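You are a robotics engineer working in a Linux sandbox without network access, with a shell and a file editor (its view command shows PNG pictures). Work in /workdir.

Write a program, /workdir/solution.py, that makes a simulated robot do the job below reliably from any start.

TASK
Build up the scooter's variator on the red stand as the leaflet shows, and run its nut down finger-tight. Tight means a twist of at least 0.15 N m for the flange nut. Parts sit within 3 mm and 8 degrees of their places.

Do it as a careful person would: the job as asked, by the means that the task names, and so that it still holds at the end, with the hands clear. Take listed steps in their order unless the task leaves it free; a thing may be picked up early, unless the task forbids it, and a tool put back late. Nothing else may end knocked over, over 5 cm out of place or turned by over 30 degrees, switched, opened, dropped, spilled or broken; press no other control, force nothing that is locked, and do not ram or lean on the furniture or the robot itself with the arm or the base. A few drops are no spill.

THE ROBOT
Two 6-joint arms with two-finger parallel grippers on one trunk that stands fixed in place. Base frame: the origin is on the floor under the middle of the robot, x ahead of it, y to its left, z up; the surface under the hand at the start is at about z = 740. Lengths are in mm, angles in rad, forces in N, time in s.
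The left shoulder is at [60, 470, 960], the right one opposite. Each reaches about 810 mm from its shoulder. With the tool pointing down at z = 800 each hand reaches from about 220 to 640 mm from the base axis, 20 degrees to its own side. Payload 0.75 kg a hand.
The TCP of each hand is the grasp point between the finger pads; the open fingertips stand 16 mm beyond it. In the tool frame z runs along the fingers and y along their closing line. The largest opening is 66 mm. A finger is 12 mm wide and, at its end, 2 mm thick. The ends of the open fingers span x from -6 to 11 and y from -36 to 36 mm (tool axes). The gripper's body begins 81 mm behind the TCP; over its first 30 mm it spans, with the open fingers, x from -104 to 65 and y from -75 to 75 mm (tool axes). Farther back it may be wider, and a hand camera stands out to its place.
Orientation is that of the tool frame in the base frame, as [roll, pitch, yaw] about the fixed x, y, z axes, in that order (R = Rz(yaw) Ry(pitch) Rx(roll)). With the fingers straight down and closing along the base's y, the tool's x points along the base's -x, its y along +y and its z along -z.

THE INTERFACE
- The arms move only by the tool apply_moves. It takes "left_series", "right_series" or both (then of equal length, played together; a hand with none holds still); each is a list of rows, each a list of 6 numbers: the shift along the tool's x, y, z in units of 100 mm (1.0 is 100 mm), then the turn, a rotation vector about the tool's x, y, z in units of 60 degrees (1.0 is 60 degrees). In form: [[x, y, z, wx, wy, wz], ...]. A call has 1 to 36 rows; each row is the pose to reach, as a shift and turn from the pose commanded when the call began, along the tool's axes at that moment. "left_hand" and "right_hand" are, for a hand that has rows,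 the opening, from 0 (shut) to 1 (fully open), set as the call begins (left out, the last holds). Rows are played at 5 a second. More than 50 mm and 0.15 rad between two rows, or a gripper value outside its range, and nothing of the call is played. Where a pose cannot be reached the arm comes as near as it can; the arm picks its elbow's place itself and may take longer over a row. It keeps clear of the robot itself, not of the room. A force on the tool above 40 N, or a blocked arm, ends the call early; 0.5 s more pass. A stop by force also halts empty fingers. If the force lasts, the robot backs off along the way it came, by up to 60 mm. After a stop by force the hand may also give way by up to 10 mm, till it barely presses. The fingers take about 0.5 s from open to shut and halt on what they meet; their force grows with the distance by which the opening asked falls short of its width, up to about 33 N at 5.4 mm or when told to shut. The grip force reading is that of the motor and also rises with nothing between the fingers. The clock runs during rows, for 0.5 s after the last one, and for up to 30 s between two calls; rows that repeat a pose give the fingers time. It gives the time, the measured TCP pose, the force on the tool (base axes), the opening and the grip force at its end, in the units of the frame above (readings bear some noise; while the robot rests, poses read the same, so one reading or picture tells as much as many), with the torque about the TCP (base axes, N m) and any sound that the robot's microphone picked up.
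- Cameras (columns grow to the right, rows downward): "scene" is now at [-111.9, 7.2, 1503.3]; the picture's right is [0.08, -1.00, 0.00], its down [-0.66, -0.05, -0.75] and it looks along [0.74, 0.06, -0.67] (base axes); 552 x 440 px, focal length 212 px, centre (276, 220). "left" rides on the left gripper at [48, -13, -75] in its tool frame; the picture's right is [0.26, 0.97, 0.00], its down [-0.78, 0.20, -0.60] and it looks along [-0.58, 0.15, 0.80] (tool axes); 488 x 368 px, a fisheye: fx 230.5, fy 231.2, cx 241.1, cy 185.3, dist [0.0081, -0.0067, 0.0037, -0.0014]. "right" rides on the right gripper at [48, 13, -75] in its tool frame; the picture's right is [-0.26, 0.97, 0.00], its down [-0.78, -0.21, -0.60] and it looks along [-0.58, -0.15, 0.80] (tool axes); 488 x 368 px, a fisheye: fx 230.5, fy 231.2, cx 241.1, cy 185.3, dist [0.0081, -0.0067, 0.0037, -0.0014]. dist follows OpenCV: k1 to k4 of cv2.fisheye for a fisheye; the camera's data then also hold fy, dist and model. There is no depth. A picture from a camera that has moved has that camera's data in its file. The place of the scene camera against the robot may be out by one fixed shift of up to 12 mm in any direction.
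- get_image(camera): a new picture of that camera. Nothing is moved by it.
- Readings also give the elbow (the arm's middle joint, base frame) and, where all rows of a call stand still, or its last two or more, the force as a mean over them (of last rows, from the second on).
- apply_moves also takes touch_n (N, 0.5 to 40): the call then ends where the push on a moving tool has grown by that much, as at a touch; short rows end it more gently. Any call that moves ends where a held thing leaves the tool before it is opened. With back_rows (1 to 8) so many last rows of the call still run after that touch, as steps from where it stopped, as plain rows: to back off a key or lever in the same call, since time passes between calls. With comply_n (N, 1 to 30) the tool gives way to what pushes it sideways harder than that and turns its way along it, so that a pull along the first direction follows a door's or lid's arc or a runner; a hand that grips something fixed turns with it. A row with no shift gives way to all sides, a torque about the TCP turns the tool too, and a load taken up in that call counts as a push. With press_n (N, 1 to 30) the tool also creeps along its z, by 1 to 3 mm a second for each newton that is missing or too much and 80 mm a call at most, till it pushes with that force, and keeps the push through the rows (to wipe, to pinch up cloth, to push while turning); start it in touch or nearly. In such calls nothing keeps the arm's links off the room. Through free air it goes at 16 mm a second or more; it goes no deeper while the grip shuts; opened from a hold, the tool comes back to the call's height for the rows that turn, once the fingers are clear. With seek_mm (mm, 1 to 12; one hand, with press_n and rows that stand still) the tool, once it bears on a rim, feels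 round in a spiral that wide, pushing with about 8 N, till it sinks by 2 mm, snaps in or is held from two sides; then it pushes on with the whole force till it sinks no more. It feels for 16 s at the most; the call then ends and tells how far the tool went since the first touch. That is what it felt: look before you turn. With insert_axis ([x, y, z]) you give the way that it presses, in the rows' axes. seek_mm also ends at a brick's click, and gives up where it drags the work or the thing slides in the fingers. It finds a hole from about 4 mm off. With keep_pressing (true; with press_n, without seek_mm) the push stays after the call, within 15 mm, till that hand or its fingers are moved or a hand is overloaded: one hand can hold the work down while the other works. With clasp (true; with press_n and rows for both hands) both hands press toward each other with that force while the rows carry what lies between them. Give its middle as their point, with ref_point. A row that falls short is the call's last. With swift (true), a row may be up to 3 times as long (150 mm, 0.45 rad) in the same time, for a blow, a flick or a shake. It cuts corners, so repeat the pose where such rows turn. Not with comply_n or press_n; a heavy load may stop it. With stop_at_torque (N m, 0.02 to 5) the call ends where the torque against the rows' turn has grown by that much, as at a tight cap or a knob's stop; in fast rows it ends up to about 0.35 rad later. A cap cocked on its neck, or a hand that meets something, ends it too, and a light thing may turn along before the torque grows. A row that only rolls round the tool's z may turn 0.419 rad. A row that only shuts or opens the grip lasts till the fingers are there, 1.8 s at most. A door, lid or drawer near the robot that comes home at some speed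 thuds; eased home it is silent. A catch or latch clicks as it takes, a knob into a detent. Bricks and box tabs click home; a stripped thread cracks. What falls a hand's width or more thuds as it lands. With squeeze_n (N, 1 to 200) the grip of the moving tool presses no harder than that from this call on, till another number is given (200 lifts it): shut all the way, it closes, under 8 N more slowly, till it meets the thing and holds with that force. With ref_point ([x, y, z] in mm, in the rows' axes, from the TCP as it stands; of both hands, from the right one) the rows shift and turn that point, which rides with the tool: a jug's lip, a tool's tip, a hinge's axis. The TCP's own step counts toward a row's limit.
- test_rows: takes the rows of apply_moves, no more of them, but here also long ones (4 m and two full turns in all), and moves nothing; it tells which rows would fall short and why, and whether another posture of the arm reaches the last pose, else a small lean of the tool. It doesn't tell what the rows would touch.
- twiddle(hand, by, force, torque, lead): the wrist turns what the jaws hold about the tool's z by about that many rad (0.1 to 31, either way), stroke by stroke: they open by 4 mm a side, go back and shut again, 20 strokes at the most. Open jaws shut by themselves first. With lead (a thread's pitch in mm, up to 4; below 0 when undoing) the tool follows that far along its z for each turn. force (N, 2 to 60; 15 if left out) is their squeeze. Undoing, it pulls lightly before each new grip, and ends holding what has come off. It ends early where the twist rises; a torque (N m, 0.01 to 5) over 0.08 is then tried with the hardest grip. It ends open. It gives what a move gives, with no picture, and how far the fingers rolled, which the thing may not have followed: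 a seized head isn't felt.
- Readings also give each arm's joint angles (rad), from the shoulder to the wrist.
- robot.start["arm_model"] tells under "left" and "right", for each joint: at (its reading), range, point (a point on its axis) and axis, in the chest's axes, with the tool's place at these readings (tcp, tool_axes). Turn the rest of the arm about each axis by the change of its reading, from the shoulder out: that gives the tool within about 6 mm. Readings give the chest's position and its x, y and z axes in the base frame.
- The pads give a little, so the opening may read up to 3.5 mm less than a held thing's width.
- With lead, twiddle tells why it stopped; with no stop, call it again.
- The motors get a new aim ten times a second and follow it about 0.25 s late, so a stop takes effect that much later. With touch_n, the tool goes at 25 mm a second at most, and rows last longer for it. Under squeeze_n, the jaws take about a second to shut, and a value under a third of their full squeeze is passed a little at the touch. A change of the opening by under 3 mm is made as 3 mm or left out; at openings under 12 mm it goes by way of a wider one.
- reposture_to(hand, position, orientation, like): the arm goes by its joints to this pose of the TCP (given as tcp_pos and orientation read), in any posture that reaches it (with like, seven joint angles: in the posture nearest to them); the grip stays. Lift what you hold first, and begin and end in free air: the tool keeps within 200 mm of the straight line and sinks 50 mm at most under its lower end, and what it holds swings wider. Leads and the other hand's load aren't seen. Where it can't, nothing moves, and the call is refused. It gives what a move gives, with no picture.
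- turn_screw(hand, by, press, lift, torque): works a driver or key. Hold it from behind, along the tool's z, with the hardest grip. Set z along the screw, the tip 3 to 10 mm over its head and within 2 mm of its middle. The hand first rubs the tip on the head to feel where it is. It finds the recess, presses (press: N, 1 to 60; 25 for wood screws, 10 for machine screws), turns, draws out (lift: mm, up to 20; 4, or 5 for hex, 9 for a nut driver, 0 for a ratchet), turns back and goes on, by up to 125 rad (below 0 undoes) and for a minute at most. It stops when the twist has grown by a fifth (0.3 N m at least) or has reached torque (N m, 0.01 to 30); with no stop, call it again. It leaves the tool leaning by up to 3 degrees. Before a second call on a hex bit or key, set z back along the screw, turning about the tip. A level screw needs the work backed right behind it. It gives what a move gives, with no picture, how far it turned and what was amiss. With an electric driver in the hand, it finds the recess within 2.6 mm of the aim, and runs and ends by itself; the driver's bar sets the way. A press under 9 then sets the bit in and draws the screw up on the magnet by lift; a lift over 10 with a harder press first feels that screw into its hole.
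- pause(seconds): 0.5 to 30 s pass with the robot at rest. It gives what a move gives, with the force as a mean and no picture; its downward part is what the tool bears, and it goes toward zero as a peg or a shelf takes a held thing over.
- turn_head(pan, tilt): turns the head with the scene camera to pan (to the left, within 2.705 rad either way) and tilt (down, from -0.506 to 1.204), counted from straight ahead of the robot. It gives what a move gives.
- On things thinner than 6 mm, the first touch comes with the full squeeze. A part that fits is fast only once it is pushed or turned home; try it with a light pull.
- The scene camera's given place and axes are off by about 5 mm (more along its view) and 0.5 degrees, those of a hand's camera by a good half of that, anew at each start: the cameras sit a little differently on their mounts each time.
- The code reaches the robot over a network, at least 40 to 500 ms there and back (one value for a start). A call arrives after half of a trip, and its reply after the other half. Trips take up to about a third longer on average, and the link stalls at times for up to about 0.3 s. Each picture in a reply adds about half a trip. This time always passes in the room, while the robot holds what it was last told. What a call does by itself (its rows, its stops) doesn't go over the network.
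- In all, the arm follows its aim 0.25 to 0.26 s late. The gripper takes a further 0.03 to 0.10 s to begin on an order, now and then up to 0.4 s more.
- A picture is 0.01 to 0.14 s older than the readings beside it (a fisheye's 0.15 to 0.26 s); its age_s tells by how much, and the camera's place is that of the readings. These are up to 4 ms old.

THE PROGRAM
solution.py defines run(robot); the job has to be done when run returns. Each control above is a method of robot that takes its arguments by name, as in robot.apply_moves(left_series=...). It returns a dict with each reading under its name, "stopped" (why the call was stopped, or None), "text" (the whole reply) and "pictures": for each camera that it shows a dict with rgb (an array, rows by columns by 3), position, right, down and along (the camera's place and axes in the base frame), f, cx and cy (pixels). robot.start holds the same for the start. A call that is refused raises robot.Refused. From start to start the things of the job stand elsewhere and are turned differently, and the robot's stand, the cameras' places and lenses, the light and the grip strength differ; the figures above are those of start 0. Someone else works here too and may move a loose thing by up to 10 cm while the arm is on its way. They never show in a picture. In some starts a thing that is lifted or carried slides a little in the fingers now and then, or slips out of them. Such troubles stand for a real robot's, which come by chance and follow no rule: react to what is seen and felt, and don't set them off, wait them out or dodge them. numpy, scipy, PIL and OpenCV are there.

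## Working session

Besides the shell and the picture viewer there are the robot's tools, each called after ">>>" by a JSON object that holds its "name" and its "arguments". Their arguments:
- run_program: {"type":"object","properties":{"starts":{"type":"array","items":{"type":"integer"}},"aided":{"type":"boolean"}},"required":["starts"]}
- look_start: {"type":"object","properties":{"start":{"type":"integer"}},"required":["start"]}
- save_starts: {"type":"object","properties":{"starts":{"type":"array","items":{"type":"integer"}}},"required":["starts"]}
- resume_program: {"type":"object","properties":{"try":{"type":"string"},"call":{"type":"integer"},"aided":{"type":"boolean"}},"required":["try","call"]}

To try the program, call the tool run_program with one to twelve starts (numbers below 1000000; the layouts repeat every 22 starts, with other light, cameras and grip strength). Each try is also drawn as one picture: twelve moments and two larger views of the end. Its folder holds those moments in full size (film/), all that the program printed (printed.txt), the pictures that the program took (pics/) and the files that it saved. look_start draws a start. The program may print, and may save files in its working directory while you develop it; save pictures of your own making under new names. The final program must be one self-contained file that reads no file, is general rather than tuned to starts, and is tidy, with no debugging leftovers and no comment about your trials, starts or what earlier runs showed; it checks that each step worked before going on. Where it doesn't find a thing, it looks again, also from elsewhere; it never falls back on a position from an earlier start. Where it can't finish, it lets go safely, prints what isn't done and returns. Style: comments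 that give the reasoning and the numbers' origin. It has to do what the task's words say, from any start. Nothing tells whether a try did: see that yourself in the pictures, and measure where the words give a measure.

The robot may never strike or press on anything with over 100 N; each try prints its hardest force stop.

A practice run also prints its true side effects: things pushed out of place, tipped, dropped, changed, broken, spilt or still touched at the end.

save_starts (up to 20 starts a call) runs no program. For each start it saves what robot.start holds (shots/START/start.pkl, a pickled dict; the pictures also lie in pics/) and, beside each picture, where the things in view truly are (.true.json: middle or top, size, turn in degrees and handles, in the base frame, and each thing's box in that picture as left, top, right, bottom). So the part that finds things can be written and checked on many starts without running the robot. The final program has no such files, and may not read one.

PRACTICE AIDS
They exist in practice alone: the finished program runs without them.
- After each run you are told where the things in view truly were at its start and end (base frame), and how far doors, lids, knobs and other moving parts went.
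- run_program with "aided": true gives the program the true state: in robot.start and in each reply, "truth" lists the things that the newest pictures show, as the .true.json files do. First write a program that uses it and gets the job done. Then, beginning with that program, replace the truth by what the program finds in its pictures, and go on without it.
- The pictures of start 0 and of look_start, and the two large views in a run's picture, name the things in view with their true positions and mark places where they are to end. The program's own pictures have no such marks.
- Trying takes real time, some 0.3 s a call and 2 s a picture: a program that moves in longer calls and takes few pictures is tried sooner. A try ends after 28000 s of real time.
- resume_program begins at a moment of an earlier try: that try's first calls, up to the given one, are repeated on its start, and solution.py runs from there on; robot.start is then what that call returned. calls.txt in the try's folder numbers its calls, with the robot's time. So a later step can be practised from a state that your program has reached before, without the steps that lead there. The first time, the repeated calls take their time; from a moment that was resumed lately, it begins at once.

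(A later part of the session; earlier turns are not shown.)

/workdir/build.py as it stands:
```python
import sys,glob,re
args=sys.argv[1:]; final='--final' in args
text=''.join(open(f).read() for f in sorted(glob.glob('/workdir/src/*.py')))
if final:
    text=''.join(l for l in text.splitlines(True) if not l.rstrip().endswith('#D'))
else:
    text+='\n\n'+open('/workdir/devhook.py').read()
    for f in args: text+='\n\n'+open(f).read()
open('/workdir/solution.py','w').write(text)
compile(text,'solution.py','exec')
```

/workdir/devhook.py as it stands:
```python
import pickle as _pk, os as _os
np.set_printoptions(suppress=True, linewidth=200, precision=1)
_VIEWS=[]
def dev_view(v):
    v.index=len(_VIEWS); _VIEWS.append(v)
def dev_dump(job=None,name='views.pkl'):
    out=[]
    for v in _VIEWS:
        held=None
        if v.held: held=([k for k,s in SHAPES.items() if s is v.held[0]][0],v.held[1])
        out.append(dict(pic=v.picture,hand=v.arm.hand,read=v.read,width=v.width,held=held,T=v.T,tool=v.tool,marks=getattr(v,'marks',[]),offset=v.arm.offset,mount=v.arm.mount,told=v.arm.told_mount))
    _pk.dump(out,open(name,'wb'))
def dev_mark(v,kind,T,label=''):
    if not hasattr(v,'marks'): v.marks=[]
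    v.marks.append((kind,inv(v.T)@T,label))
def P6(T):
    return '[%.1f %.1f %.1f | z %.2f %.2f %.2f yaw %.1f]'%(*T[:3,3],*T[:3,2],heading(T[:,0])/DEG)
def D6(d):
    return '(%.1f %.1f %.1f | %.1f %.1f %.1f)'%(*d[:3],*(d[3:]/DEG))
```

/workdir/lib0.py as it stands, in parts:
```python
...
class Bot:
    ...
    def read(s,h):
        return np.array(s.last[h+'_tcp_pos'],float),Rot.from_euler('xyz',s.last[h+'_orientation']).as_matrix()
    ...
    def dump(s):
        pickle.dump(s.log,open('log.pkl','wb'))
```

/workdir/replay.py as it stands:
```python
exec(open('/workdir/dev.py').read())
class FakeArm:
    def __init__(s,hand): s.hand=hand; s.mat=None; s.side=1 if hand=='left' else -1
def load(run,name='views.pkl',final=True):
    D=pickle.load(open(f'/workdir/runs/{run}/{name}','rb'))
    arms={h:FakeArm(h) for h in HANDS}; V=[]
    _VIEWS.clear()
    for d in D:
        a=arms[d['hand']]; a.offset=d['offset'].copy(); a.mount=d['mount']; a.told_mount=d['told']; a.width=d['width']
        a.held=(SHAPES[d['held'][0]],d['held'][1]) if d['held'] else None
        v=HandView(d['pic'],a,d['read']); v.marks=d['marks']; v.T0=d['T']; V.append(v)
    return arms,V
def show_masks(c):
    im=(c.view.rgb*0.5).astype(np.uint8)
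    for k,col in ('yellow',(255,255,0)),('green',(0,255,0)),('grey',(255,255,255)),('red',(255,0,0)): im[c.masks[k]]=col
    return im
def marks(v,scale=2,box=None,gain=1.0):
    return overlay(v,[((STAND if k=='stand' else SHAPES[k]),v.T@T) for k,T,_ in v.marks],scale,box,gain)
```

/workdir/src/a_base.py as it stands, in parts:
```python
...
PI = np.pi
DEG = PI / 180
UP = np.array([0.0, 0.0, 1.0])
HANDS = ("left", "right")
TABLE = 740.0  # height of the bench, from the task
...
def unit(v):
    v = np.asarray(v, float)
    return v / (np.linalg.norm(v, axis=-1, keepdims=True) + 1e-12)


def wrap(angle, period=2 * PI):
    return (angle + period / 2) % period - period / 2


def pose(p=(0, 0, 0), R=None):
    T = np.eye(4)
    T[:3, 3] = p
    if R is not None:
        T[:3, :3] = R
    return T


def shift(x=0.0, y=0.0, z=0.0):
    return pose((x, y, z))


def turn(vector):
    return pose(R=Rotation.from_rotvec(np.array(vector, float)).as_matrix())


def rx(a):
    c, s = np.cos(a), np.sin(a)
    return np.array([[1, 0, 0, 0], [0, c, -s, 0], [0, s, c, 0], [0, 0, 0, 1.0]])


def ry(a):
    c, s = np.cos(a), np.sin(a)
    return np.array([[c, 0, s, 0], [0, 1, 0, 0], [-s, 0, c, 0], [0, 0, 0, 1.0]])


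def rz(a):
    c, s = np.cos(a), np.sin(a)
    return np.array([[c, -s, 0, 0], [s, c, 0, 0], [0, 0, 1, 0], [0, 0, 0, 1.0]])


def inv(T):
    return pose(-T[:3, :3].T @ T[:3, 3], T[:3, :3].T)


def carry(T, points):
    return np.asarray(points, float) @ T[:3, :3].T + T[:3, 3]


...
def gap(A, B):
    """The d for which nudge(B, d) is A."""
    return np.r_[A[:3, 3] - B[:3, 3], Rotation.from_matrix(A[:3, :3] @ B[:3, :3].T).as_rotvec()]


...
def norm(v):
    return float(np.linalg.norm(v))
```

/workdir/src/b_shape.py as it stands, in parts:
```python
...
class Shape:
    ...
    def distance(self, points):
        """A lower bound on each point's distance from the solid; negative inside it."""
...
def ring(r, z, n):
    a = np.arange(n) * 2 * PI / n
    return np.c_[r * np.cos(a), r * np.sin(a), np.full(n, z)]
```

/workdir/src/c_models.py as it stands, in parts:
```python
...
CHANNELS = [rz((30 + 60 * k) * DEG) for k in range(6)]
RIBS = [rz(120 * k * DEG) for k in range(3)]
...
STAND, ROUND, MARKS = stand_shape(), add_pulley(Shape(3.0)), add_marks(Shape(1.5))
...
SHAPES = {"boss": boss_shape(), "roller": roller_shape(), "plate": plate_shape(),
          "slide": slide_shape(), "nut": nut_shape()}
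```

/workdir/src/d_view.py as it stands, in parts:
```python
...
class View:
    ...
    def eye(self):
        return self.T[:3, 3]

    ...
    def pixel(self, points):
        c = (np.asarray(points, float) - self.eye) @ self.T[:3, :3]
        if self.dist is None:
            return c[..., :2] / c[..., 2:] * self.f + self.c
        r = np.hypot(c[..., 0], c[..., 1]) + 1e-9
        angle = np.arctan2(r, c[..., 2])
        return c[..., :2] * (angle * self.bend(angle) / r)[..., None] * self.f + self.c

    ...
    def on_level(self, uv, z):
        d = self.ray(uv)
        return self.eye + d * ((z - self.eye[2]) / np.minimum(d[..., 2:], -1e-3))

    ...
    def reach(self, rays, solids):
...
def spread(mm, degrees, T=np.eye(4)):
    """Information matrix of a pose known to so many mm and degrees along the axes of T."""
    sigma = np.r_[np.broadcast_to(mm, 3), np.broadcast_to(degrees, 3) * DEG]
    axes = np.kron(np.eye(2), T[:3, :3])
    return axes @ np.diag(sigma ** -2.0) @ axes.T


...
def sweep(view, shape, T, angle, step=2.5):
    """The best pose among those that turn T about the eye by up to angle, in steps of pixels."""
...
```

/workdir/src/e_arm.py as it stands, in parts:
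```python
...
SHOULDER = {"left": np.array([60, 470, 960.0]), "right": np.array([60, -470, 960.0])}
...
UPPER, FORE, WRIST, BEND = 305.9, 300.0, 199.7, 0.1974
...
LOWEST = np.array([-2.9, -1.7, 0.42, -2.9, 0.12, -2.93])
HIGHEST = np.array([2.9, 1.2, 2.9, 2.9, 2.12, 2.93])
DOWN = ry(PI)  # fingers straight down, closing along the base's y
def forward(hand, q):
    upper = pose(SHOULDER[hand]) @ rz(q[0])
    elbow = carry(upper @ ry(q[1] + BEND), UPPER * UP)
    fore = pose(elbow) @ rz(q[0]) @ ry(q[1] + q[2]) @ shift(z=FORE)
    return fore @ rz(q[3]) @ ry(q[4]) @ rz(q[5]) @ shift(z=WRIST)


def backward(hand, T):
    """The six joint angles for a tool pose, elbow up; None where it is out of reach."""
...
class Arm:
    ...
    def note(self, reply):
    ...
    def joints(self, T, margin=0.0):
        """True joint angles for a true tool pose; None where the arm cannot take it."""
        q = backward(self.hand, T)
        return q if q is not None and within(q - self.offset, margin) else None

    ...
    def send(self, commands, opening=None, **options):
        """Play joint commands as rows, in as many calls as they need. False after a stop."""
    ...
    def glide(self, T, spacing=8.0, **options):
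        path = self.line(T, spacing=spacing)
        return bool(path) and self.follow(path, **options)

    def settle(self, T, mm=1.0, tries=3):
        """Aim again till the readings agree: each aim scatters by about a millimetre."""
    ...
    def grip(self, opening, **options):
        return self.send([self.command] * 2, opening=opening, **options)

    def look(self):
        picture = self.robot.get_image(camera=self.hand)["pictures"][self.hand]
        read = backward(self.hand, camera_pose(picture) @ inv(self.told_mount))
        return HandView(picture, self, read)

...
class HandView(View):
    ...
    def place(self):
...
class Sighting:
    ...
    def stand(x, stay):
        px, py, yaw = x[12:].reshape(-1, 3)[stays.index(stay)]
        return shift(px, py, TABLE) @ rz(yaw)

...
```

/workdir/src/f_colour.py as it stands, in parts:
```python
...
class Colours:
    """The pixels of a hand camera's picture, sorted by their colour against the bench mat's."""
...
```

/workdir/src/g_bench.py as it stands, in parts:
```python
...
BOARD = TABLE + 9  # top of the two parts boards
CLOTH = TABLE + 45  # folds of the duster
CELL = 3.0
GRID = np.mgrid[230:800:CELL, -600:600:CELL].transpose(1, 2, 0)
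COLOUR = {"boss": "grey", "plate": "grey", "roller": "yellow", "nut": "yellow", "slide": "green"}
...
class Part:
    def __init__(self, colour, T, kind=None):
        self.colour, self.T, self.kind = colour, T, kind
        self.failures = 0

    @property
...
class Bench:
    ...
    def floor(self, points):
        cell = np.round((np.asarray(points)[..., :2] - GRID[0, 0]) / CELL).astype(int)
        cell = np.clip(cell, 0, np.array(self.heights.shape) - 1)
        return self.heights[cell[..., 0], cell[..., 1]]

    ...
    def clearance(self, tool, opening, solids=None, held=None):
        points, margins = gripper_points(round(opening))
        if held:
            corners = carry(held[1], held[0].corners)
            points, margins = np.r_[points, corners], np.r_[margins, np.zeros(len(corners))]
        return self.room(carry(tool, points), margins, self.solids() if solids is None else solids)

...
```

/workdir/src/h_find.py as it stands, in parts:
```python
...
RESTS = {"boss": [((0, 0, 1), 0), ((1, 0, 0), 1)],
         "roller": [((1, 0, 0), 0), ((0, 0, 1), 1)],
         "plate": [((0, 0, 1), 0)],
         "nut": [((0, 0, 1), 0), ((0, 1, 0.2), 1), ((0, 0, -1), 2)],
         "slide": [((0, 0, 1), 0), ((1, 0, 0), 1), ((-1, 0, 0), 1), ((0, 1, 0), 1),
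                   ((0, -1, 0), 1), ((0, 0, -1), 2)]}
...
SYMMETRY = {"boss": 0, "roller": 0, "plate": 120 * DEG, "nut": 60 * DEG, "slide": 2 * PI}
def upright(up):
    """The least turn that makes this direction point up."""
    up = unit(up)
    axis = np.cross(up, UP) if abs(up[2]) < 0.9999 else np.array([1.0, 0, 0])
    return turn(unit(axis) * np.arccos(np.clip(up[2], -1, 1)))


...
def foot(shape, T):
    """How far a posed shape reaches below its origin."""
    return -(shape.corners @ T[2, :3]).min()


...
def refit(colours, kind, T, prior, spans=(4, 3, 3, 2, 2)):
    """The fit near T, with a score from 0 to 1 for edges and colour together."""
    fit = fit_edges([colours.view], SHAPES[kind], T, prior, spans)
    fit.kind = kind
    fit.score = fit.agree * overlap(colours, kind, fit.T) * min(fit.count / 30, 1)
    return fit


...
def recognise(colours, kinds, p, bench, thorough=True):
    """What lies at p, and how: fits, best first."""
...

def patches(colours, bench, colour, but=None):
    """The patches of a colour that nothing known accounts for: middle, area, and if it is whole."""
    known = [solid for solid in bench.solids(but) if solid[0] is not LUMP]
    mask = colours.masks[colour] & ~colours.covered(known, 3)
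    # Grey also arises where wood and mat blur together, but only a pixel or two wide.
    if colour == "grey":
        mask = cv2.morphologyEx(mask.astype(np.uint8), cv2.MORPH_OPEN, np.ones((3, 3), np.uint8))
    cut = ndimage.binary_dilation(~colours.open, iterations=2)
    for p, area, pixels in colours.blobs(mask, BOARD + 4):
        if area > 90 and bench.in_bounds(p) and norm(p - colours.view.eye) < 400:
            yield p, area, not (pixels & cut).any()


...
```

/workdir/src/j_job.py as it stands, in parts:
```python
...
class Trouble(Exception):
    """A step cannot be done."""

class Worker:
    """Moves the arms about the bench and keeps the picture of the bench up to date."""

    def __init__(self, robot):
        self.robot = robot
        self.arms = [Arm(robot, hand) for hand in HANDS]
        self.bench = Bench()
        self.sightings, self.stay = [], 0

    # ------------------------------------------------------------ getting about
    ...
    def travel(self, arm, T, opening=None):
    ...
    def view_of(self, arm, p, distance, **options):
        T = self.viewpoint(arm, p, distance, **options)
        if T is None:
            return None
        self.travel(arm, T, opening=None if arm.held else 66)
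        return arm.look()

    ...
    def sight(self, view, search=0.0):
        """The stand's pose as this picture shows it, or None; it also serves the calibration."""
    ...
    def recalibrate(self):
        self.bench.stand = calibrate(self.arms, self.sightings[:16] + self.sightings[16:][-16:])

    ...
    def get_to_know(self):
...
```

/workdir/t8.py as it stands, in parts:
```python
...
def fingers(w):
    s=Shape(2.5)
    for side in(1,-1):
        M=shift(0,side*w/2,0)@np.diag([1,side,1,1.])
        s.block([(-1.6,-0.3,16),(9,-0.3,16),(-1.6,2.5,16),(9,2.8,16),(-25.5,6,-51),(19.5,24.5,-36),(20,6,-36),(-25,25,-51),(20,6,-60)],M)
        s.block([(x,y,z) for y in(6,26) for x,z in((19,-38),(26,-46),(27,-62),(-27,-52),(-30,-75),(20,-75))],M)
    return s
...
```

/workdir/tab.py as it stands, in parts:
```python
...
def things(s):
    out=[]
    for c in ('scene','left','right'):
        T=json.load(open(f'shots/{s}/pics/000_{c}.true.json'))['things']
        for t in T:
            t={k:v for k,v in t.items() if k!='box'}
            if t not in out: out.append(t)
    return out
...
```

```bash
cd /workdir && cat > src/i_grasp.py <<'EOF'


# ---------------------------------------------------------------- choosing grasps

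PAD = np.array([3.0, 0, 11])  # the spot of the pads that is laid on a part (tool frame)
# Where each part belongs, in the stand's frame.
SEATS = {"boss": [shift(z=31.5)],
         "roller": [T @ shift(32, 0, 41) @ rx(PI / 2) for T in CHANNELS],
         "plate": [T @ shift(z=57.5) for T in RIBS],
         "slide": [T @ shift(48.6, 0, 55.8) for T in RIBS],
         "nut": [shift(z=70.5)]}
# How far the tool may lean (degrees) as it builds a part in, and how high over the seat it starts.
LEAN = {"boss": 21, "roller": 36, "plate": 11, "slide": 11, "nut": 3}
ENTRY = {"boss": 78, "roller": 30, "plate": 38, "slide": 18, "nut": 25}


def lean(T):
    return np.arccos(np.clip(-T[2, 2], -1, 1)) / DEG


def pinches(kind):
    """Closing direction, point between the pads, width, and whether it serves to build in."""
    x, y, z = np.eye(3)
    across = ring(1, 0, 24)[:12]
    return {"boss": [(a, h * z, 22, h != 0) for a in across for h in (12, 0, -12)],
            "roller": [(z, 0 * z, 15, True)] + [(a, 0 * z, 20, False) for a in across],
            "plate": [(a, 3.5 * z, 27.8, True) for a in across],
            "nut": [(a, 2.2 * z, 19, True) for a in across[2::4]],
            "slide": [(y, 5 * z, 20, True), (x, 2 * z, 12, False), (z, 0 * z, 18.8, False)],
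            "stand": [(a, 50 * z, 12, False) for a in across]}[kind]


class Grasp:
    """The tool's pose T in the part's frame, and the part's width there."""

    def __init__(self, T, width, builds):
        self.T, self.width, self.builds = T, width, builds


@functools.lru_cache(None)
def grasps(kind):
    found = []
    for closing, point, width, builds in pinches(kind):
        first = -UP if closing[2] == 0 else np.array([1.0, 0, 0])
        for y, angle in itertools.product((closing, -closing), range(0, 360, 5)):
            T = pose(point, np.c_[np.cross(y, first), y, first]) @ ry(angle * DEG)
            # The nut has to lie on the tool's axis, which is what the wrist turns about.
            T = T @ pose(-PAD * [kind != "nut", 1, 1])
            # The boss is built in by the end that is nearer to the hand.
            found.append(Grasp(T, width, builds and (kind != "boss" or T[2, 2] * point[2] < 0)))
    return found


def lookalikes(kind):
    """The turns that leave a part as it was (every 15 degrees, for a round one)."""
    if SYMMETRY[kind]:
        return [rz(a) for a in np.arange(0, 2 * PI - 0.01, SYMMETRY[kind])]
    return [rz(a) @ rx(flip) for a in np.radians(range(0, 360, 15)) for flip in (0, PI)]


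def turns_needed(kind, up):
    """How many quarter turns a part with this direction up is from the way it goes in."""
    if SYMMETRY[kind] == 0:
        up = np.array([norm(up[:2]), 0, abs(up[2])])
    return max(RESTS[kind], key=lambda rest: unit(rest[0]) @ up)[1] if kind != "nut" else \
        round(np.arccos(np.clip(up[2], -1, 1)) / (PI / 2))


def posture_cost(arm, T, lift):
    """The awkwardness of a tool pose that is also needed so much higher; inf if out of reach."""
    q = arm.joints(T, 0.03)
    if q is None or arm.joints(shift(z=lift) @ T) is None:
        return np.inf
    wrist = T[:3, 3] - WRIST * T[:3, 2]
    if norm((wrist - SHOULDER[arm.hand])[:2]) < 190 or wrist[0] < 170:  # the robot's own body
        return np.inf
    spare = np.minimum(q - LOWEST, HIGHEST - q)
    return 40 * np.maximum(0.3 - spare, 0).sum() + 1.5 * abs(wrap(q[5] - q[0] - arm.side * 0.0))


def room_cost(room):
    """Under 2.5 mm of room costs more and more; a little less than none is a mere brush."""
    return 3 * max(2.5 - room, 0) ** 2 if room > -4 else np.inf


class Planner:
    """Chooses how to take a part, and where it then goes: to its seat, or to a better place."""

    def __init__(self, bench, arms):
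        self.bench, self.arms = bench, arms

    def free_seats(self, kind):
        taken = [T[:3, 3] for other, T in self.bench.fitted if other == kind]
        return [T for T in SEATS[kind] if all(norm(T[:3, 3] - p) > 15 for p in taken)]

    def seating(self, arm, kind, grasp, solids):
        """The cost of building a part in with this grasp, and its best pose on the stand."""
        options = []
        for seat, spin in itertools.product(self.free_seats(kind), lookalikes(kind)):
            T = self.bench.stand @ seat @ spin @ grasp.T
            if lean(T) < LEAN[kind]:
                cost = posture_cost(arm, T, ENTRY[kind]) + 0.5 * lean(T)
                options.append((cost, seat @ spin, T))
        best = np.inf, None
        for cost, seat, T in sorted(options, key=lambda option: option[0]):
            if cost >= best[0]:
                break
            cost += room_cost(self.bench.clearance(shift(z=2.5) @ T, grasp.width + 4, solids))
            best = min(best, (cost, seat), key=lambda option: option[0])
        return best

    def spots(self, arm, part, keep_clear=()):
        """Bare places on the mat where the hand has room and reaches down upright, best first."""
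        size = SHAPES[part.kind].radius
        others = [(T[:2, 3], 95 if shape is STAND else shape.radius)
                  for shape, T in self.bench.solids(part)[len(self.bench.fixtures):]]
        others += [(p, 95) for p in keep_clear]
        found = []
        for x, y in itertools.product(range(290, 480, 15), range(120, 470, 15)):
            p = np.array([x, arm.side * y, TABLE])
            if norm((p - SHOULDER[arm.hand])[:2]) < 530 and x - size > 245 \
                    and self.bench.floor(p + ring(size + 15, 0, 16)).max() == TABLE:
                room = min([norm(p[:2] - other) - r - size for other, r in others] + [70])
                if room > 22:
                    found.append((0.1 * abs(x - 330) + 0.04 * abs(y - 270) - 0.6 * room, p))
        found.sort(key=lambda item: item[0])
        apart = []
        for _, p in found:
            if len(apart) < 5 and all(norm(p - other) > 40 for other in apart):
                apart.append(p)
        return apart

    def layings(self, kind, grasp):
        """Attitudes in which this grasp can set a part down: cost, turns left, attitude."""
        closing, approach = grasp.T[:3, 1], grasp.T[:3, 2]
        ups = [unit(up) for up, _ in RESTS[kind]]
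        if SYMMETRY[kind] == 0:
            side = np.cross(closing, UP) if abs(closing[2]) < 0.7 else approach * [1, 1, 0]
            ups = [UP, -UP, unit(side), -unit(side)]
        for up in ups:
            if abs(up @ closing) < 0.26 and up @ approach < -0.45:
                R = upright(up)
                angle = lean(R @ grasp.T)
                # Let go up to 12 degrees askew, a part rights itself, and the hand leans less.
                for less in (0, 6, 12) if angle > 25 else (0,):
                    tipped = turn(unit(np.cross((R @ grasp.T)[:3, 2], -UP)) * less * DEG) @ R
                    yield 0.3 * angle + 0.6 * less, turns_needed(kind, up), tipped

    def laying(self, arm, part, grasp, spots, solids, most_turns=2):
        """The cost of setting a part down with this grasp, and its best pose on the mat."""
        best = np.inf, None
        for cost, turns, R in sorted(self.layings(part.kind, grasp), key=lambda o: o[0] + 100 * o[1]):
            if turns > most_turns:
                continue
            height = UP * foot(SHAPES[part.kind], R)
            for (rank, p), yaw in itertools.product(enumerate(spots), range(0, 360, 20)):
                T = pose(p + height) @ rz(yaw * DEG) @ R
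                total = cost + 100 * turns + 2 * rank
                if total < best[0]:
                    total += posture_cost(arm, T @ grasp.T, 35)
                if total < best[0]:
                    total += room_cost(self.bench.clearance(T @ grasp.T, grasp.width + 10, solids))
                best = min(best, (total, T), key=lambda option: option[0])
        return best

    def picks(self, kind, T):
        """The grasps of a part at T that an arm reaches, cheapest first."""
        found = []
        for grasp in grasps(kind):
            tool = T @ grasp.T
            slant = abs(np.arcsin(tool[2, 1])) / DEG
            if lean(tool) < 56 and slant < 46:
                for arm in self.arms:
                    cost = posture_cost(arm, tool, 30) + 0.3 * lean(tool) + 0.6 * slant
                    if cost < np.inf and arm.joints(tool @ shift(z=-30)) is not None:
                        found.append((cost, arm, grasp))
        return sorted(found, key=lambda item: item[0])

    def fit_in(self, T, grasp, solids):
        """The cost of getting the fingers round a part, the grasp as it fits, and the opening."""
        best = np.inf, None, None
        for back, play in itertools.product((0, 1.5, 3), (12, 7)):
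            cost = 2.5 * back + 12 - play
            if cost < best[0]:
                shorter = Grasp(grasp.T @ shift(z=-back), grasp.width, grasp.builds)
                cost += room_cost(min(self.bench.clearance(T @ shorter.T @ shift(z=-away),
                                                           grasp.width + play, solids)
                                      for away in (0, 15)))
                best = min(best, (cost, shorter, grasp.width + play), key=lambda option: option[0])
        return best

    def plan(self, part, build=True, keep_clear=()):
        """Arm, grasp, opening, and whether the part can go straight to its seat; or None."""
        solids = self.bench.solids(part)
        spots = {arm: self.spots(arm, part, keep_clear) for arm in self.arms}
        turns = turns_needed(part.kind, part.T[2, :3])
        # Merely moving a part is no gain when it already lies in a good place.
        most_turns = turns - (build and part.laid >= 2 and turns > 0)
        best = np.inf, None
        picks = self.picks(part.kind, part.T)
        for direct in (True, False) if build and turns == 0 else (False,):
            for cost, arm, grasp in picks:
                if direct and not grasp.builds:
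                    continue
                least = 0 if direct else 60 + min(
                    [c + 100 * left for c, left, _ in self.layings(part.kind, grasp)] + [np.inf])
                if cost + least >= best[0]:
                    continue
                more, grasp, opening = self.fit_in(part.T, grasp, solids)
                if cost + more + least >= best[0]:
                    continue
                if direct:
                    more += self.seating(arm, part.kind, grasp, solids)[0]
                else:
                    more += 60 + self.laying(arm, part, grasp, spots[arm], solids, most_turns)[0]
                best = min(best, (cost + more, (arm, grasp, opening, direct)), key=lambda o: o[0])
        print("plan %s cost %.0f" % (part.kind, best[0]), best[1] and (best[1][0].hand, best[1][1].width, "lean %.0f" % lean(part.T @ best[1][1].T), best[1][2], best[1][3]))  #D
        return best[1]
EOF
python3 - <<'EOF'
s=open('/workdir/src/g_bench.py').read()
s=s.replace("        self.failures = 0\n","        self.failures = self.laid = 0\n")
open('/workdir/src/g_bench.py','w').write(s)
EOF
python3 - <<'EOF'
import json
for t in json.load(open('/workdir/shots/8/pics/000_left.true.json'))['things']+json.load(open('/workdir/shots/8/pics/000_right.true.json'))['things'][:3]:
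    print({k:v for k,v in t.items() if k!='box'})
EOF
python3 -c "
exec(open('/workdir/dev.py').read())
for T in (shift(350,0,800)@DOWN, shift(400,300,800)@DOWN, shift(350,0,800)@rz(-1.0)@DOWN): print(backward('left',T))"
```

```text
{'name': 'variator pulley', 'centre': [588.0, 45.0, 781.0], 'size': [130.0, 130.0, 83.0], 'yaw': 174.0, 'tilt': 0, 'foot_top_z': [740.0, 823.0]}
{'name': 'steel boss', 'centre': [560.0, 190.0, 768.0], 'size': [22.0, 22.0, 39.0], 'yaw': -74.0, 'tilt': 0, 'foot_top_z': [749.0, 788.0]}
{'name': 'ramp plate', 'centre': [659.0, -130.0, 758.0], 'size': [108.0, 108.0, 13.0], 'yaw': 52.0, 'tilt': 3, 'foot_top_z': [748.0, 769.0]}
{'name': 'roller weight', 'centre': [644.0, 360.0, 759.0], 'size': [20.0, 15.0, 20.0], 'yaw': -177.0, 'tilt': 7, 'foot_top_z': [748.0, 770.0]}
{'name': 'roller weight', 'centre': [390.0, -247.0, 750.0], 'size': [20.0, 15.0, 20.0], 'yaw': -175.0, 'tilt': 180, 'foot_top_z': [740.0, 760.0]}
{'name': 'roller weight', 'centre': [606.0, 174.0, 759.0], 'size': [20.0, 15.0, 20.0], 'yaw': -170.0, 'tilt': 7, 'foot_top_z': [748.0, 770.0]}
{'name': 'roller weight', 'centre': [623.0, -269.0, 759.0], 'size': [20.0, 15.0, 20.0], 'yaw': 172.0, 'tilt': 0, 'foot_top_z': [749.0, 769.0]}
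{'name': 'roller weight', 'centre': [654.0, 172.0, 759.0], 'size': [20.0, 15.0, 20.0], 'yaw': -52.0, 'tilt': 50, 'foot_top_z': [745.0, 773.0]}
{'name': 'roller weight', 'centre': [587.0, -245.0, 759.0], 'size': [20.0, 15.0, 20.0], 'yaw': -12.0, 'tilt': 0, 'foot_top_z': [749.0, 769.0]}
{'name': 'slide piece', 'centre': [495.0, 125.0, 746.0], 'size': [12.0, 20.0, 19.0], 'yaw': -145.0, 'tilt': 90, 'foot_top_z': [740.0, 752.0]}
{'name': 'slide piece', 'centre': [537.0, 383.0, 752.0], 'size': [12.0, 20.0, 19.0], 'yaw': 111.0, 'tilt': 35, 'foot_top_z': [738.0, 765.0]}
{'name': 'slide piece', 'centre': [448.0, 205.0, 750.0], 'size': [12.0, 20.0, 19.0], 'yaw': 99.0, 'tilt': 90, 'foot_top_z': [740.0, 760.0]}
{'name': 'flange nut', 'centre': [539.0, -288.0, 755.0], 'size': [25.0, 25.0, 13.0], 'yaw': 83.0, 'tilt': 0, 'foot_top_z': [749.0, 762.0]}
{'name': 'parts board', 'centre': [590.0, 265.0, 748.0], 'size': [220.0, 220.0, 16.0], 'yaw': -90.0, 'tilt': 0, 'foot_top_z': [740.0, 756.0]}
{'name': 'parts board', 'centre': [595.0, -189.0, 748.0], 'size': [220.0, 220.0, 17.0], 'yaw': -89.0, 'tilt': 0, 'foot_top_z': [740.0, 757.0]}
{'name': 'duster', 'centre': [559.0, 507.0, 759.0], 'corners': [[474.0, 524.0, 752.0], [567.0, 402.0, 743.0], [663.0, 539.0, 768.0], [517.0, 583.0, 756.0]], 'top_z': 791.0, 'own_corners': [[484.0, 565.0, 769.0], [537.0, 512.0, 741.0], [517.0, 449.0, 741.0], [631.0, 580.0, 741.0]], 'lies_open': 0.28}
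{'name': 'variator pulley', 'centre': [588.0, 45.0, 781.0], 'size': [130.0, 130.0, 83.0], 'yaw': 174.0, 'tilt': 0, 'foot_top_z': [740.0, 823.0]}
{'name': 'steel boss', 'centre': [560.0, 190.0, 768.0], 'size': [22.0, 22.0, 39.0], 'yaw': -74.0, 'tilt': 0, 'foot_top_z': [749.0, 788.0]}
{'name': 'ramp plate', 'centre': [659.0, -130.0, 758.0], 'size': [108.0, 108.0, 13.0], 'yaw': 52.0, 'tilt': 3, 'foot_top_z': [748.0, 769.0]}
[-1.02  0.89  1.03  0.    1.22 -1.02]
[-0.46  0.39  1.97  0.    0.77 -0.46]
[-1.02  0.89  1.03  0.    1.22 -0.02]
```

```bash
cd /workdir && sed -i 's/ + 1.5 \* abs(wrap(q\[5\] - q\[0\] - arm.side \* 0.0))/ + 1.5 * abs(q[5])/' src/i_grasp.py && python3 - <<'EOF'
s=open('src/e_arm.py').read()
s=s.replace('''    def look(self):
''','''    def press(self, newtons, rows, **options):
        """Bear straight down with a set force; the robot itself moves the command for that."""
        before = self.tool
        done = self.send([self.command] * rows, press_n=newtons,
                         insert_axis=(-before[2, :3]).tolist(), **options)
        if done:
            moved = pose((self.tool - before)[:3, 3]) @ forward(self.hand, self.command)
            self.command = self.command if backward(self.hand, moved) is None else backward(self.hand, moved)
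        self.command_known = False
        print("   press", newtons, D6(gap(self.tool, before)), self.reply[self.hand + "_wrist_force"], options, self.reply["text"][:300] if "seek_mm" in options else "")  #D
        return done

    def look(self):
''')
open('src/e_arm.py','w').write(s)

s=open('src/h_find.py').read()
s=s.replace('''def patches(colours''','''def track(colours, kind, T, mm=4.0):
    """The fit of a part that lies within so many millimetres of T, at the same height."""
    view = colours.view
    found = sweep(view, SHAPES[kind], T, mm / norm(T[:3, 3] - view.eye), 1.5)[0]
    T = pose(view.on_level(view.pixel(found[:3, 3]), T[2, 3]), T[:3, :3])
    return refit(colours, kind, T, spread((3, 3, 1.2), (2.5, 2.5, 8)))


def alike(a, b):
    """Whether two fits show the same part lying the same way."""
    if a.kind != b.kind:
        return False
    turns = [gap(a.T @ spin, b.T)[3:] for spin in lookalikes(a.kind)]
    return min(map(norm, turns)) < 25 * DEG


def lookalikes(kind):
    """The turns that leave a part as it was (every 15 degrees, for a round one)."""
    if SYMMETRY[kind]:
        return [rz(a) for a in np.arange(0, 2 * PI - 0.01, SYMMETRY[kind])]
    return [rz(a) @ rx(flip) for a in np.radians(range(0, 360, 15)) for flip in (0, PI)]


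def distinct(fits, most=3):
    """The best fits that differ from each other."""
    kept = []
    for fit in sorted(fits, key=lambda fit: -fit.score):
        if len(kept) < most and not any(alike(fit, other) for other in kept):
            kept.append(fit)
    return kept


def levelled(kind, T):
    """A round part's pose spun about its axis till its x is level, as the grasps count from x."""
    if SYMMETRY[kind] or abs(T[2, 2]) > 0.97:
        return T
    x = unit(np.cross(UP, T[:3, 2]))
    return pose(T[:3, 3], np.c_[x, np.cross(T[:3, 2], x), T[:3, 2]])


def patches(colours''',1)
open('src/h_find.py','w').write(s)
s=open('src/i_grasp.py').read()
old=s[s.index("def lookalikes(kind):"):s.index("def turns_needed(")]
s=s.replace(old,"")
open('src/i_grasp.py','w').write(s)

s=open('src/j_job.py').read()
s=s.replace("        self.sightings, self.stay = [], 0\n","        self.planner = Planner(self.bench, self.arms)\n        self.sightings, self.stay = [], 0\n")
s+='''
    def nearer_arm(self, p):
        return min(self.arms, key=lambda arm: norm((p - SHOULDER[arm.hand])[:2]))

    def examine(self, part, kinds):
        """Tell from close by what a part is and how it lies. False if it is not there."""
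        arm, pictures, fits = self.nearer_arm(part.p), [], []
        for swing in 0, 50, -50:
            view = self.view_of(arm, part.p, 135, swing=swing)
            if view is None:
                continue
            colours = Colours(view)
            near = [p for p, _, _ in patches(colours, self.bench, part.colour, part)]
            near = [view.on_level(view.pixel(p), part.p[2]) for p in near]
            near = [p for p in near if norm(p - part.p) < SHAPES[kinds[0]].radius + 12]
            if not near and not pictures:
                break
            pictures.append(colours)
            spot = min(near or [part.p], key=lambda p: norm(p - part.p))
            fits += distinct(recognise(colours, kinds, spot, self.bench))
            if len(pictures) > 1:
                for i, fit in enumerate(fits):
                    again = [track(colours, fit.kind, fit.T) for colours in pictures]
                    fits[i] = again[-1]
                    fits[i].score = np.mean([fit.score for fit in again])
            fits = distinct(fits)
            print("  examine", view.index, [(f.kind, "%.2f" % f.score, P6(f.T)) for f in fits])  #D
            dev_mark(view, fits[0].kind, fits[0].T)  #D
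            lead = fits[0].score - max([fit.score for fit in fits[1:]] + [0])
            if fits[0].score > 0.62 - 0.12 * len(pictures) and lead > 0.16 - 0.06 * len(pictures):
                break
        if not fits or fits[0].score < 0.25:
            self.bench.parts.remove(part)
            return False
        part.kind, part.T = fits[0].kind, levelled(fits[0].kind, fits[0].T)
        return True

    def check_hold(self, arm, kind, grasp):
        """Measure how the part sits in the fingers now. Returns the picture that showed it."""
        # The pads give by up to 3.5 mm.
        if not grasp.width - 5 < arm.width < grasp.width + 3:
            raise Lost(f"the {kind} is not in the fingers")
        arm.held = None
        view = arm.look()
        colours, shape, expected = Colours(view), SHAPES[kind], view.tool @ inv(grasp.T)
        prior = spread((2.5, 0.8, 2.5), (3, 10, 3), view.tool)
        starts = [expected, sweep(view, shape, expected, 0.05, 1.5)[0]]
        fit = max((refit(colours, kind, T, prior, (5, 4, 3, 3, 2, 2)) for T in starts),
                  key=lambda fit: fit.score)
        print("  hold", view.index, "w %.1f" % arm.width, "%.2f %.2f %d" % (fit.score, fit.agree, fit.count), D6(gap(inv(view.tool) @ fit.T, inv(grasp.T))))  #D
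        dev_mark(view, kind, fit.T)  #D
        if fit.score > 0.3:
            grasp.T = inv(fit.T) @ view.tool
        arm.held = view.held = shape, inv(grasp.T)
        return view.place()

    def take(self, part, arm, grasp, opening):
        """Pick a part up. False if it was no longer where it had been seen."""
        self.travel(arm, part.T @ grasp.T @ shift(z=-30), opening)
        colours = Colours(arm.look())
        fit = track(colours, part.kind, part.T)
        print("  pre-grasp", colours.view.index, "%.2f" % fit.score, D6(gap(fit.T, part.T)))  #D
        dev_mark(colours.view, part.kind, fit.T)  #D
        if fit.score < 0.3:
            return False
        part.T = fit.T
        T = part.T @ grasp.T
        for back in 14, 0:
            arm.glide(T @ shift(z=-back), spacing=5)
            arm.settle(T @ shift(z=-back), 1.2)
        print("  at grasp", D6(gap(inv(T) @ arm.tool, np.eye(4))))  #D
        # Closing draws the part to the middle, but leaves it as it lay in the other directions.
        off = inv(T) @ arm.tool
        grasp.T = grasp.T @ shift(off[0, 3], 0, off[2, 3])
        arm.grip(0)
        self.bench.parts.remove(part)
        arm.glide(shift(z=30) @ T, spacing=6)
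        self.check_hold(arm, part.kind, grasp)
        return True

    def let_go(self, arm, opening, away=30):
        arm.grip(opening)
        arm.held = None
        arm.glide(arm.tool @ shift(z=-away), free=False)

    def lay(self, part, arm, grasp, keep_clear=()):
        """Set the held part down on the mat, as near to the way it goes in as can be."""
        spots, solids = self.planner.spots(arm, part, keep_clear), self.bench.solids()
        T = self.planner.laying(arm, part, grasp, spots, solids)[1]
        if T is None:
            raise Trouble(f"there is no place to put the {part.kind}")
        self.travel(arm, shift(z=22) @ T @ grasp.T)
        self.check_hold(arm, part.kind, grasp)
        arm.glide(shift(z=3) @ T @ grasp.T, spacing=5)
        arm.press(2, 7)
        part.T, part.laid = arm.tool @ inv(grasp.T), part.laid + 1
        print("  laid", P6(part.T), "foot %.1f" % (part.p[2] - foot(SHAPES[part.kind], part.T)), "lean %.0f" % lean(arm.tool))  #D
        self.let_go(arm, grasp.width + 9)
        self.bench.parts.append(part)
'''
s=s.replace('''class Worker:''','''class Lost(Trouble):
    """A part has left the fingers."""


class Worker:''')
open('src/j_job.py','w').write(s)
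EOF
cat > src/k_steps.py <<'EOF'


class Fitter(Worker):
    """Builds the variator."""

    # ------------------------------------------------------------ bringing the stand near

    def skirt(self):
        """Points round the stand's foot and pulley, in its own frame."""
        return STAND.points[np.linalg.norm(STAND.points[:, :2], axis=1) > 61][::3]

    def slide_room(self, goal, solids, boards=True):
        """The least room round the stand on its straight way to goal."""
        here, skirt = self.bench.stand, self.skirt()
        way = np.linspace(0, 1, 14)[:, None] * np.r_[goal - here[:2, 3], 0]
        points = (carry(here, skirt) + way[:, None]).reshape(-1, 3)
        rooms = [shape.distance(carry(inv(T), points)).min() for shape, T in solids]
        if boards:
            gaps = ndimage.distance_transform_edt(self.bench.heights == TABLE) * CELL
            cells = np.round((points[:, :2] - GRID[0, 0]) / CELL).astype(int).clip(0)
            rooms.append(np.percentile(gaps[cells[:, 0], cells[:, 1]], 0.3))
        return min(rooms + [50])

    def working_place(self):
        """Where both arms reach all round the stud with the hand upright, clear of the boards."""
        places = [np.array([x, y], float) for x in (335, 350, 365) for y in range(-24, 25, 6)]
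        return min(places, key=lambda p: abs(p[0] - 345) / 10 + abs(p[1]) / 4
                   - min(self.slide_room(p, []), 10))

    def stud_grasp(self, goal):
        """An arm and a grasp low on the stud that hold for the whole way to goal."""
        here, solids = self.bench.stand, self.bench.solids()
        move = shift(*(goal - here[:2, 3]) * 1.15)
        best = np.inf, None, None
        for cost, arm, grasp in self.planner.picks("stand", here):
            T = here @ grasp.T
            cost += posture_cost(arm, move @ T, 30)
            if cost < best[0]:
                cost += room_cost(self.bench.clearance(T, 28, solids) - 1)
                best = min(best, (cost, arm, T), key=lambda option: option[0])
        return best[1:]

    def drag(self, goal):
        arm, T = self.stud_grasp(goal)
        if arm is None:
            raise Trouble("the stand is out of reach")
        print("drag", arm.hand, goal, "lean %.0f" % lean(T))  #D
        G = inv(self.bench.stand) @ T
        self.travel(arm, T @ shift(z=-55), 28)
        seen = self.sight(arm.look(), 2 * DEG)
        if seen is None:
            return
        T = seen @ G
        for back in 25, 0:
            arm.glide(T @ shift(z=-back), spacing=6)
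            arm.settle(T @ shift(z=-back), 1.5)
        arm.grip(0)
        if 7 < arm.width < 14:
            start = arm.tool
            for _ in range(4):
                moved = (arm.tool - start)[:3, 3] * [1, 1, 0]
                rest = np.r_[goal - seen[:2, 3], 0] - moved
                print("  drag rest", rest, arm.reply[arm.hand + "_wrist_force"], D6(gap(arm.tool, start)))  #D
                if norm(rest) < 7:
                    break
                # The stand takes some 13 N to slide, and the arm gives about 22 mm under that.
                arm.glide(pose(moved + rest + 22 * unit(rest) + 2 * UP) @ start, spacing=7, free=False)
            arm.glide(arm.tool, free=False)
            self.bench.stand = pose((arm.tool - start)[:3, 3] * [1, 1, 0]) @ self.bench.stand
            self.stay += 1
        self.let_go(arm, 30, 60)

    def look_round_stand(self):
        for arm in self.arms:
            for lean, swing in (0, 0), (25, 40):
                view = self.view_of(arm, carry(self.bench.stand, 45 * UP), 170, lean=lean, swing=swing, off=5)
                if view and self.sight(view, 8 * DEG) is not None:
                    self.recalibrate()
EOF
cat >> devhook.py <<'EOF'
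class Counter:
    def __init__(s,r,n=0): s.__dict__.update(r=r,n=n)
    def __getattr__(s,k):
        a=getattr(s.r,k)
        if k in('start','Refused') or not callable(a): return a
        def f(*x,**y):
            s.__dict__['n']+=1
            return a(*x,**y)
        return f
def _shape_state(s): return s.__dict__
def dev_save(w,name,**extra):
    st=dict(n=w.robot.n,stay=w.stay,extra=extra,
      arms=[{k:v for k,v in a.__dict__.items() if k not in('robot','reply','held')} for a in w.arms],
      bench={k:v for k,v in w.bench.__dict__.items() if k not in('parts','fixtures')},
      parts=[dict(p.__dict__) for p in w.bench.parts],fixtures=[(s.__dict__,T) for s,T in w.bench.fixtures],
      sightings=[dict(s.__dict__,arm=s.arm.hand) for s in w.sightings])
    _pk.dump(st,open(name+'.ck','wb')); print('CHECKPOINT',name,'call',w.robot.n)
def _make(cls,d):
    o=cls.__new__(cls); o.__dict__.update(d); return o
def dev_load(cls,robot,path):
    st=_pk.load(open(path,'rb')); w=cls.__new__(cls); w.robot=robot=Counter(robot,st['n']); w.stay=st['stay']
    w.arms=[_make(Arm,dict(d,robot=robot,held=None)) for d in st['arms']]
    for a in w.arms:
        if a.hand+'_tcp_pos' in robot.start: a.note(robot.start)
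    w.bench=_make(Bench,st['bench']); w.bench.parts=[_make(Part,d) for d in st['parts']]; w.bench.fixtures=[(_make(Shape,d),T) for d,T in st['fixtures']]
    w.sightings=[_make(Sighting,dict(d,arm=w.arms[HANDS.index(d['arm'])])) for d in st['sightings']]
    w.planner=Planner(w.bench,w.arms); w.extra=st['extra']
    return w
EOF
cat > exp/e3.py <<'EOF'
def run(robot):
    import traceback
    w=Fitter(Counter(robot))
    try:
        w.get_to_know(); print('stand',P6(w.bench.stand)); dev_save(w,'survey')
        goal=w.working_place()
        print('goal',goal,w.slide_room(goal,[]),[(p.kind or p.colour,round(w.slide_room(goal,[p.solid],False))) for p in w.bench.parts])
        for p in list(w.bench.parts):
            if w.slide_room(goal,[p.solid],False)<6:
                if w.examine(p,[k for k in SHAPES if COLOUR[k]==p.colour and p.kind in(None,k)]):
                    arm,grasp,opening,direct=w.planner.plan(p,False,[goal])
                    if w.take(p,arm,grasp,opening): w.lay(p,arm,grasp,[goal])
        w.drag(goal); w.look_round_stand(); print('stand',P6(w.bench.stand)); dev_save(w,'dragged')
        p=[p for p in w.bench.parts if p.kind=='boss'][0]
        for _ in range(4):
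            w.examine(p,['boss'])
            arm,grasp,opening,direct=w.planner.plan(p)
            if not w.take(p,arm,grasp,opening): continue
            if direct: break
            w.lay(p,arm,grasp)
        dev_save(w,'boss',grasp=grasp.__dict__,hand=arm.hand)
    except Exception: traceback.print_exc()
    dev_dump()
EOF
python3 build.py exp/e3.py && cat > t22.py <<'EOF'
exec(open('/workdir/replay.py').read())
import tab
def bench_of(s):
    b=Bench(); T=tab.things(s)
    for t in T:
        n=t['name']
        if n=='parts board':
            c=carry(pose(t['centre'])@rz(t['yaw']*DEG),[(-110,-110,0),(110,-110,0),(110,110,0),(-110,110,0)])[:,:2]
            cv2.fillPoly(b.heights,[np.round((c-GRID[0,0])/CELL)[:,::-1].astype(np.int32)],BOARD)
        elif n=='duster':
            cv2.fillPoly(b.heights,[np.round((np.array(t['corners'])[:,:2]-GRID[0,0])/CELL)[:,::-1].astype(np.int32)],CLOTH)
        elif n=='variator pulley': b.stand=shift(*t['centre'][:2],TABLE)@rz(t['yaw']*DEG)
        elif 'size' in t:
            k={'steel boss':'boss','ramp plate':'plate','roller weight':'roller','slide piece':'slide','flange nut':'nut'}.get(n)
            if not k: continue
            R=rz(t['yaw']*DEG)
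            h=t['foot_top_z'][1]-t['foot_top_z'][0]
            if k=='roller': R=R@(np.eye(4) if h<17 else rx(PI/2))
            elif k=='slide' and abs(t['tilt']-90)<25: R=R@(rx(PI/2) if h>16 else ry(PI/2*(1 if t['yaw']%2 else -1)))
            else: R=R@rx(t['tilt']*DEG)
            b.parts.append(Part(COLOUR[k],levelled(k,pose(t['centre'])@R),k))
    return b
class A(Arm):
    def __init__(s,h): s.hand=h; s.side=1 if h=='left' else -1; s.offset=np.zeros(6)
if __name__=='__main__':
  for s in map(int,sys.argv[1:]):
    w=Fitter.__new__(Fitter); w.bench=b=bench_of(s); w.arms=[A(h) for h in HANDS]; w.planner=P=Planner(b,w.arms)
    t0=time.time(); goal=w.working_place(); arm,T=w.stud_grasp(goal)
    print('==',s,'goal',goal,'room %.0f'%w.slide_room(goal,[]),arm and (arm.hand,round(lean(T))),'block',[p.kind for p in b.parts if w.slide_room(goal,[p.solid],False)<6],'%.1fs'%(time.time()-t0))
    b.stand=shift(*(goal-b.stand[:2,3]))@b.stand
    import io,contextlib
    for k in 'boss','roller','plate','slide','nut':
        for p in [p for p in b.parts if p.kind==k]:
            log=[]; t0=time.time()
            for _ in range(5):
                f=io.StringIO()
                with contextlib.redirect_stdout(f): plan=P.plan(p)
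                if plan is None: log.append('NONE at %s'%P6(p.T)); break
                arm,g,o,direct=plan; log.append('%s%s/%d'%(arm.hand[0],f.getvalue().split()[3],lean(p.T@g.T)))
                if direct: b.fitted.append((k,P.seating(arm,k,g,b.solids(p))[1])); break
                T=P.laying(arm,p,g,P.spots(arm,p),b.solids(p))[1]
                ups=[unit(u) for u,_ in RESTS[k]]+([-UP,unit(T[2,:3]*[1,1,0])] if SYMMETRY[k]==0 else [])
                up=max(ups,key=lambda u:u@T[2,:3]); R=upright(T[:3,:3]@up)@pose(R=T[:3,:3])
                p.T=levelled(k,shift(T[0,3],T[1,3],TABLE+foot(SHAPES[k],R))@R); p.laid+=1
            b.parts.remove(p); print(' ',k,' '.join(log),'%.0fs'%(time.time()-t0),end=';')
    print()
EOF
python3 t22.py 0 23 8
```

```text
== 0 goal [350.   0.] room 24 ('left', 10) block [] 0.2s
  boss l7/0 2s;  roller l24/30 0s;  roller r29/30 0s;  roller r13/0 1s;  roller l18/0 0s;  roller r19/15 0s;  plate r5/8 0s;  slide l1/0 0s;  slide l5/0 0s;  slide l10/4 0s;  nut r1/0 0s;
== 23 goal [335.  18.] room 12 ('left', 25) block ['boss'] 0.1s
  boss l98/40 l4/0 3s;  roller l12/0 1s;  roller r10/0 0s;  roller l12/0 0s;  roller r83/20 r14/0 1s;  roller l98/40 l12/0 2s;  roller r89/30 r26/5 0s;  plate r6/0 0s;  slide l2/0 0s;  slide l6/4 0s;  slide l168/4 l105/34 l4/0 1s;  nut r5/0 0s;
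== 8 goal [350.   0.] room 29 ('left', 30) block ['slide'] 0.1s
  boss l9/0 2s;  roller l16/15 0s;  roller r11/0 0s;  roller l24/30 0s;  roller r18/15 0s;  roller l30/30 0s;  roller r18/15 0s;  plate r94/33 r0/0 0s;  slide l111/35 l3/0 1s;  slide l82/0 l4/0 0s;  slide l102/35 l60/0 l60/0 l60/0 l60/0 1s;  nut r0/0 0s;/workdir/src/i_grasp.py:164: RuntimeWarning: invalid value encountered in arcsin
  slant = abs(np.arcsin(tool[2, 1])) / DEG
```

```bash
cd /workdir && sed -i 's/slant = abs(np.arcsin(tool\[2, 1\])) \/ DEG/slant = np.arcsin(min(abs(tool[2, 1]), 1)) \/ DEG/' src/i_grasp.py && cat > t23.py <<'EOF'
import sys; sys.argv=sys.argv[:1]
exec(open('/workdir/t22.py').read())
b=Bench(); arms=[A(h) for h in HANDS]; P=Planner(b,arms); b.stand=shift(350,0,TABLE)@rz(174*DEG)
b.fitted=[('boss',SEATS['boss'][0]),('plate',SEATS['plate'][0])]
for seat in SEATS['slide']:
    print((b.stand@seat)[:3,3])
    for g in grasps('slide'):
        T=b.stand@seat@g.T
        if g.builds and lean(T)<21: print('  ',round(lean(T)),'%.1f'%posture_cost(arms[0],T,18),'%.1f'%b.clearance(shift(z=2.5)@T,24),backward('left',T))
EOF
python3 t23.py; python3 build.py exp/e3.py
```

```text
[301.67   5.08 795.8 ]
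   0 3.2 3.7 [-1.1   0.76  1.24  0.    1.14  2.15]
   5 3.1 4.0 [-1.13  0.73  1.31  0.09  1.06  2.08]
   10 3.0 3.6 [-1.16  0.7   1.37  0.18  1.    2.  ]
   15 2.8 3.6 [-1.19  0.68  1.42  0.29  0.94  1.9 ]
   20 2.7 3.4 [-1.22  0.67  1.47  0.41  0.89  1.79]
   20 5.2 3.0 [-0.99  0.94  0.92 -0.27  1.5   2.31]
   15 3.4 3.3 [-1.01  0.89  1.02 -0.21  1.41  2.28]
   10 3.4 3.2 [-1.04  0.84  1.1  -0.15  1.31  2.25]
   5 3.3 3.3 [-1.07  0.79  1.17 -0.08  1.22  2.21]
   0 1.5 2.4 [-1.09  0.77  1.22  0.    1.15 -0.98]
   5 1.4 2.9 [-1.06  0.81  1.15 -0.08  1.23 -0.93]
   10 1.3 3.4 [-1.03  0.85  1.07 -0.14  1.32 -0.88]
   15 1.5 3.7 [-1.01  0.91  0.99 -0.21  1.42 -0.85]
   20 3.8 3.4 [-0.98  0.96  0.89 -0.27  1.52 -0.83]
   20 2.0 3.0 [-1.21  0.67  1.45  0.4   0.9  -1.34]
   15 1.8 3.0 [-1.18  0.69  1.4   0.28  0.95 -1.23]
   10 1.7 3.3 [-1.15  0.71  1.35  0.18  1.   -1.13]
   5 1.6 2.8 [-1.12  0.74  1.29  0.08  1.07 -1.05]
[369.77 -44.4  795.8 ]
   0 inf 3.7 [-1.03  1.26  0.26  0.    1.63  0.12]
   5 inf 4.0 None
   10 inf 3.6 None
   15 inf 3.6 None
   20 inf 3.4 None
   20 0.3 3.0 [-1.01  0.81  1.19 -0.07  0.8   0.18]
   15 0.2 3.3 [-1.02  0.87  1.05 -0.04  0.96  0.15]
   10 1.9 3.2 [-1.02  0.94  0.9  -0.02  1.13  0.14]
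   5 6.9 3.3 [-1.03  1.04  0.69 -0.01  1.32  0.13]
   0 inf 2.4 [-1.03  1.15  0.48  0.    1.51 -3.02]
   5 inf 2.9 [-1.02  1.    0.77 -0.01  1.28 -3.01]
   10 inf 3.4 [-1.02  0.91  0.95 -0.03  1.1  -3.  ]
   15 inf 3.7 [-1.02  0.85  1.1  -0.04  0.94 -2.98]
   20 inf 3.4 [-1.01  0.79  1.23 -0.07  0.78 -2.96]
   20 inf 3.0 None
   15 inf 3.0 None
   10 inf 3.3 None
   5 inf 2.8 None
[378.57  39.32 795.8 ]
   0 2.8 3.7 [-0.93  0.8   1.16  0.    1.18 -1.87]
   5 2.7 4.0 [-0.9   0.78  1.2  -0.09  1.14 -1.8 ]
   10 2.6 3.6 [-0.86  0.77  1.23 -0.19  1.11 -1.72]
   15 2.5 3.6 [-0.83  0.77  1.26 -0.29  1.08 -1.64]
   20 2.3 3.4 [-0.8   0.77  1.28 -0.39  1.07 -1.55]
   20 4.0 3.0 [-1.05  0.92  0.96  0.32  1.41 -2.07]
   15 3.1 3.3 [-1.02  0.88  1.02  0.25  1.35 -2.03]
   10 3.0 3.2 [-0.99  0.85  1.07  0.17  1.28 -1.99]
   5 2.9 3.3 [-0.96  0.82  1.12  0.09  1.23 -1.93]
   0 1.9 2.4 [-0.94  0.81  1.15  0.    1.19  1.26]
   5 1.8 2.9 [-0.97  0.83  1.1   0.09  1.24  1.2 ]
   10 1.7 3.4 [-1.    0.86  1.06  0.17  1.29  1.14]
   15 1.6 3.7 [-1.03  0.9   1.    0.25  1.35  1.1 ]
   20 3.0 3.4 [-1.06  0.94  0.95  0.32  1.42  1.06]
   20 2.4 3.0 [-0.81  0.77  1.27 -0.39  1.07  1.58]
   15 2.2 3.0 [-0.84  0.77  1.25 -0.29  1.09  1.49]
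   10 2.1 3.3 [-0.87  0.78  1.22 -0.19  1.11  1.41]
   5 2.0 2.8 [-0.91  0.79  1.18 -0.09  1.15  1.33]
```

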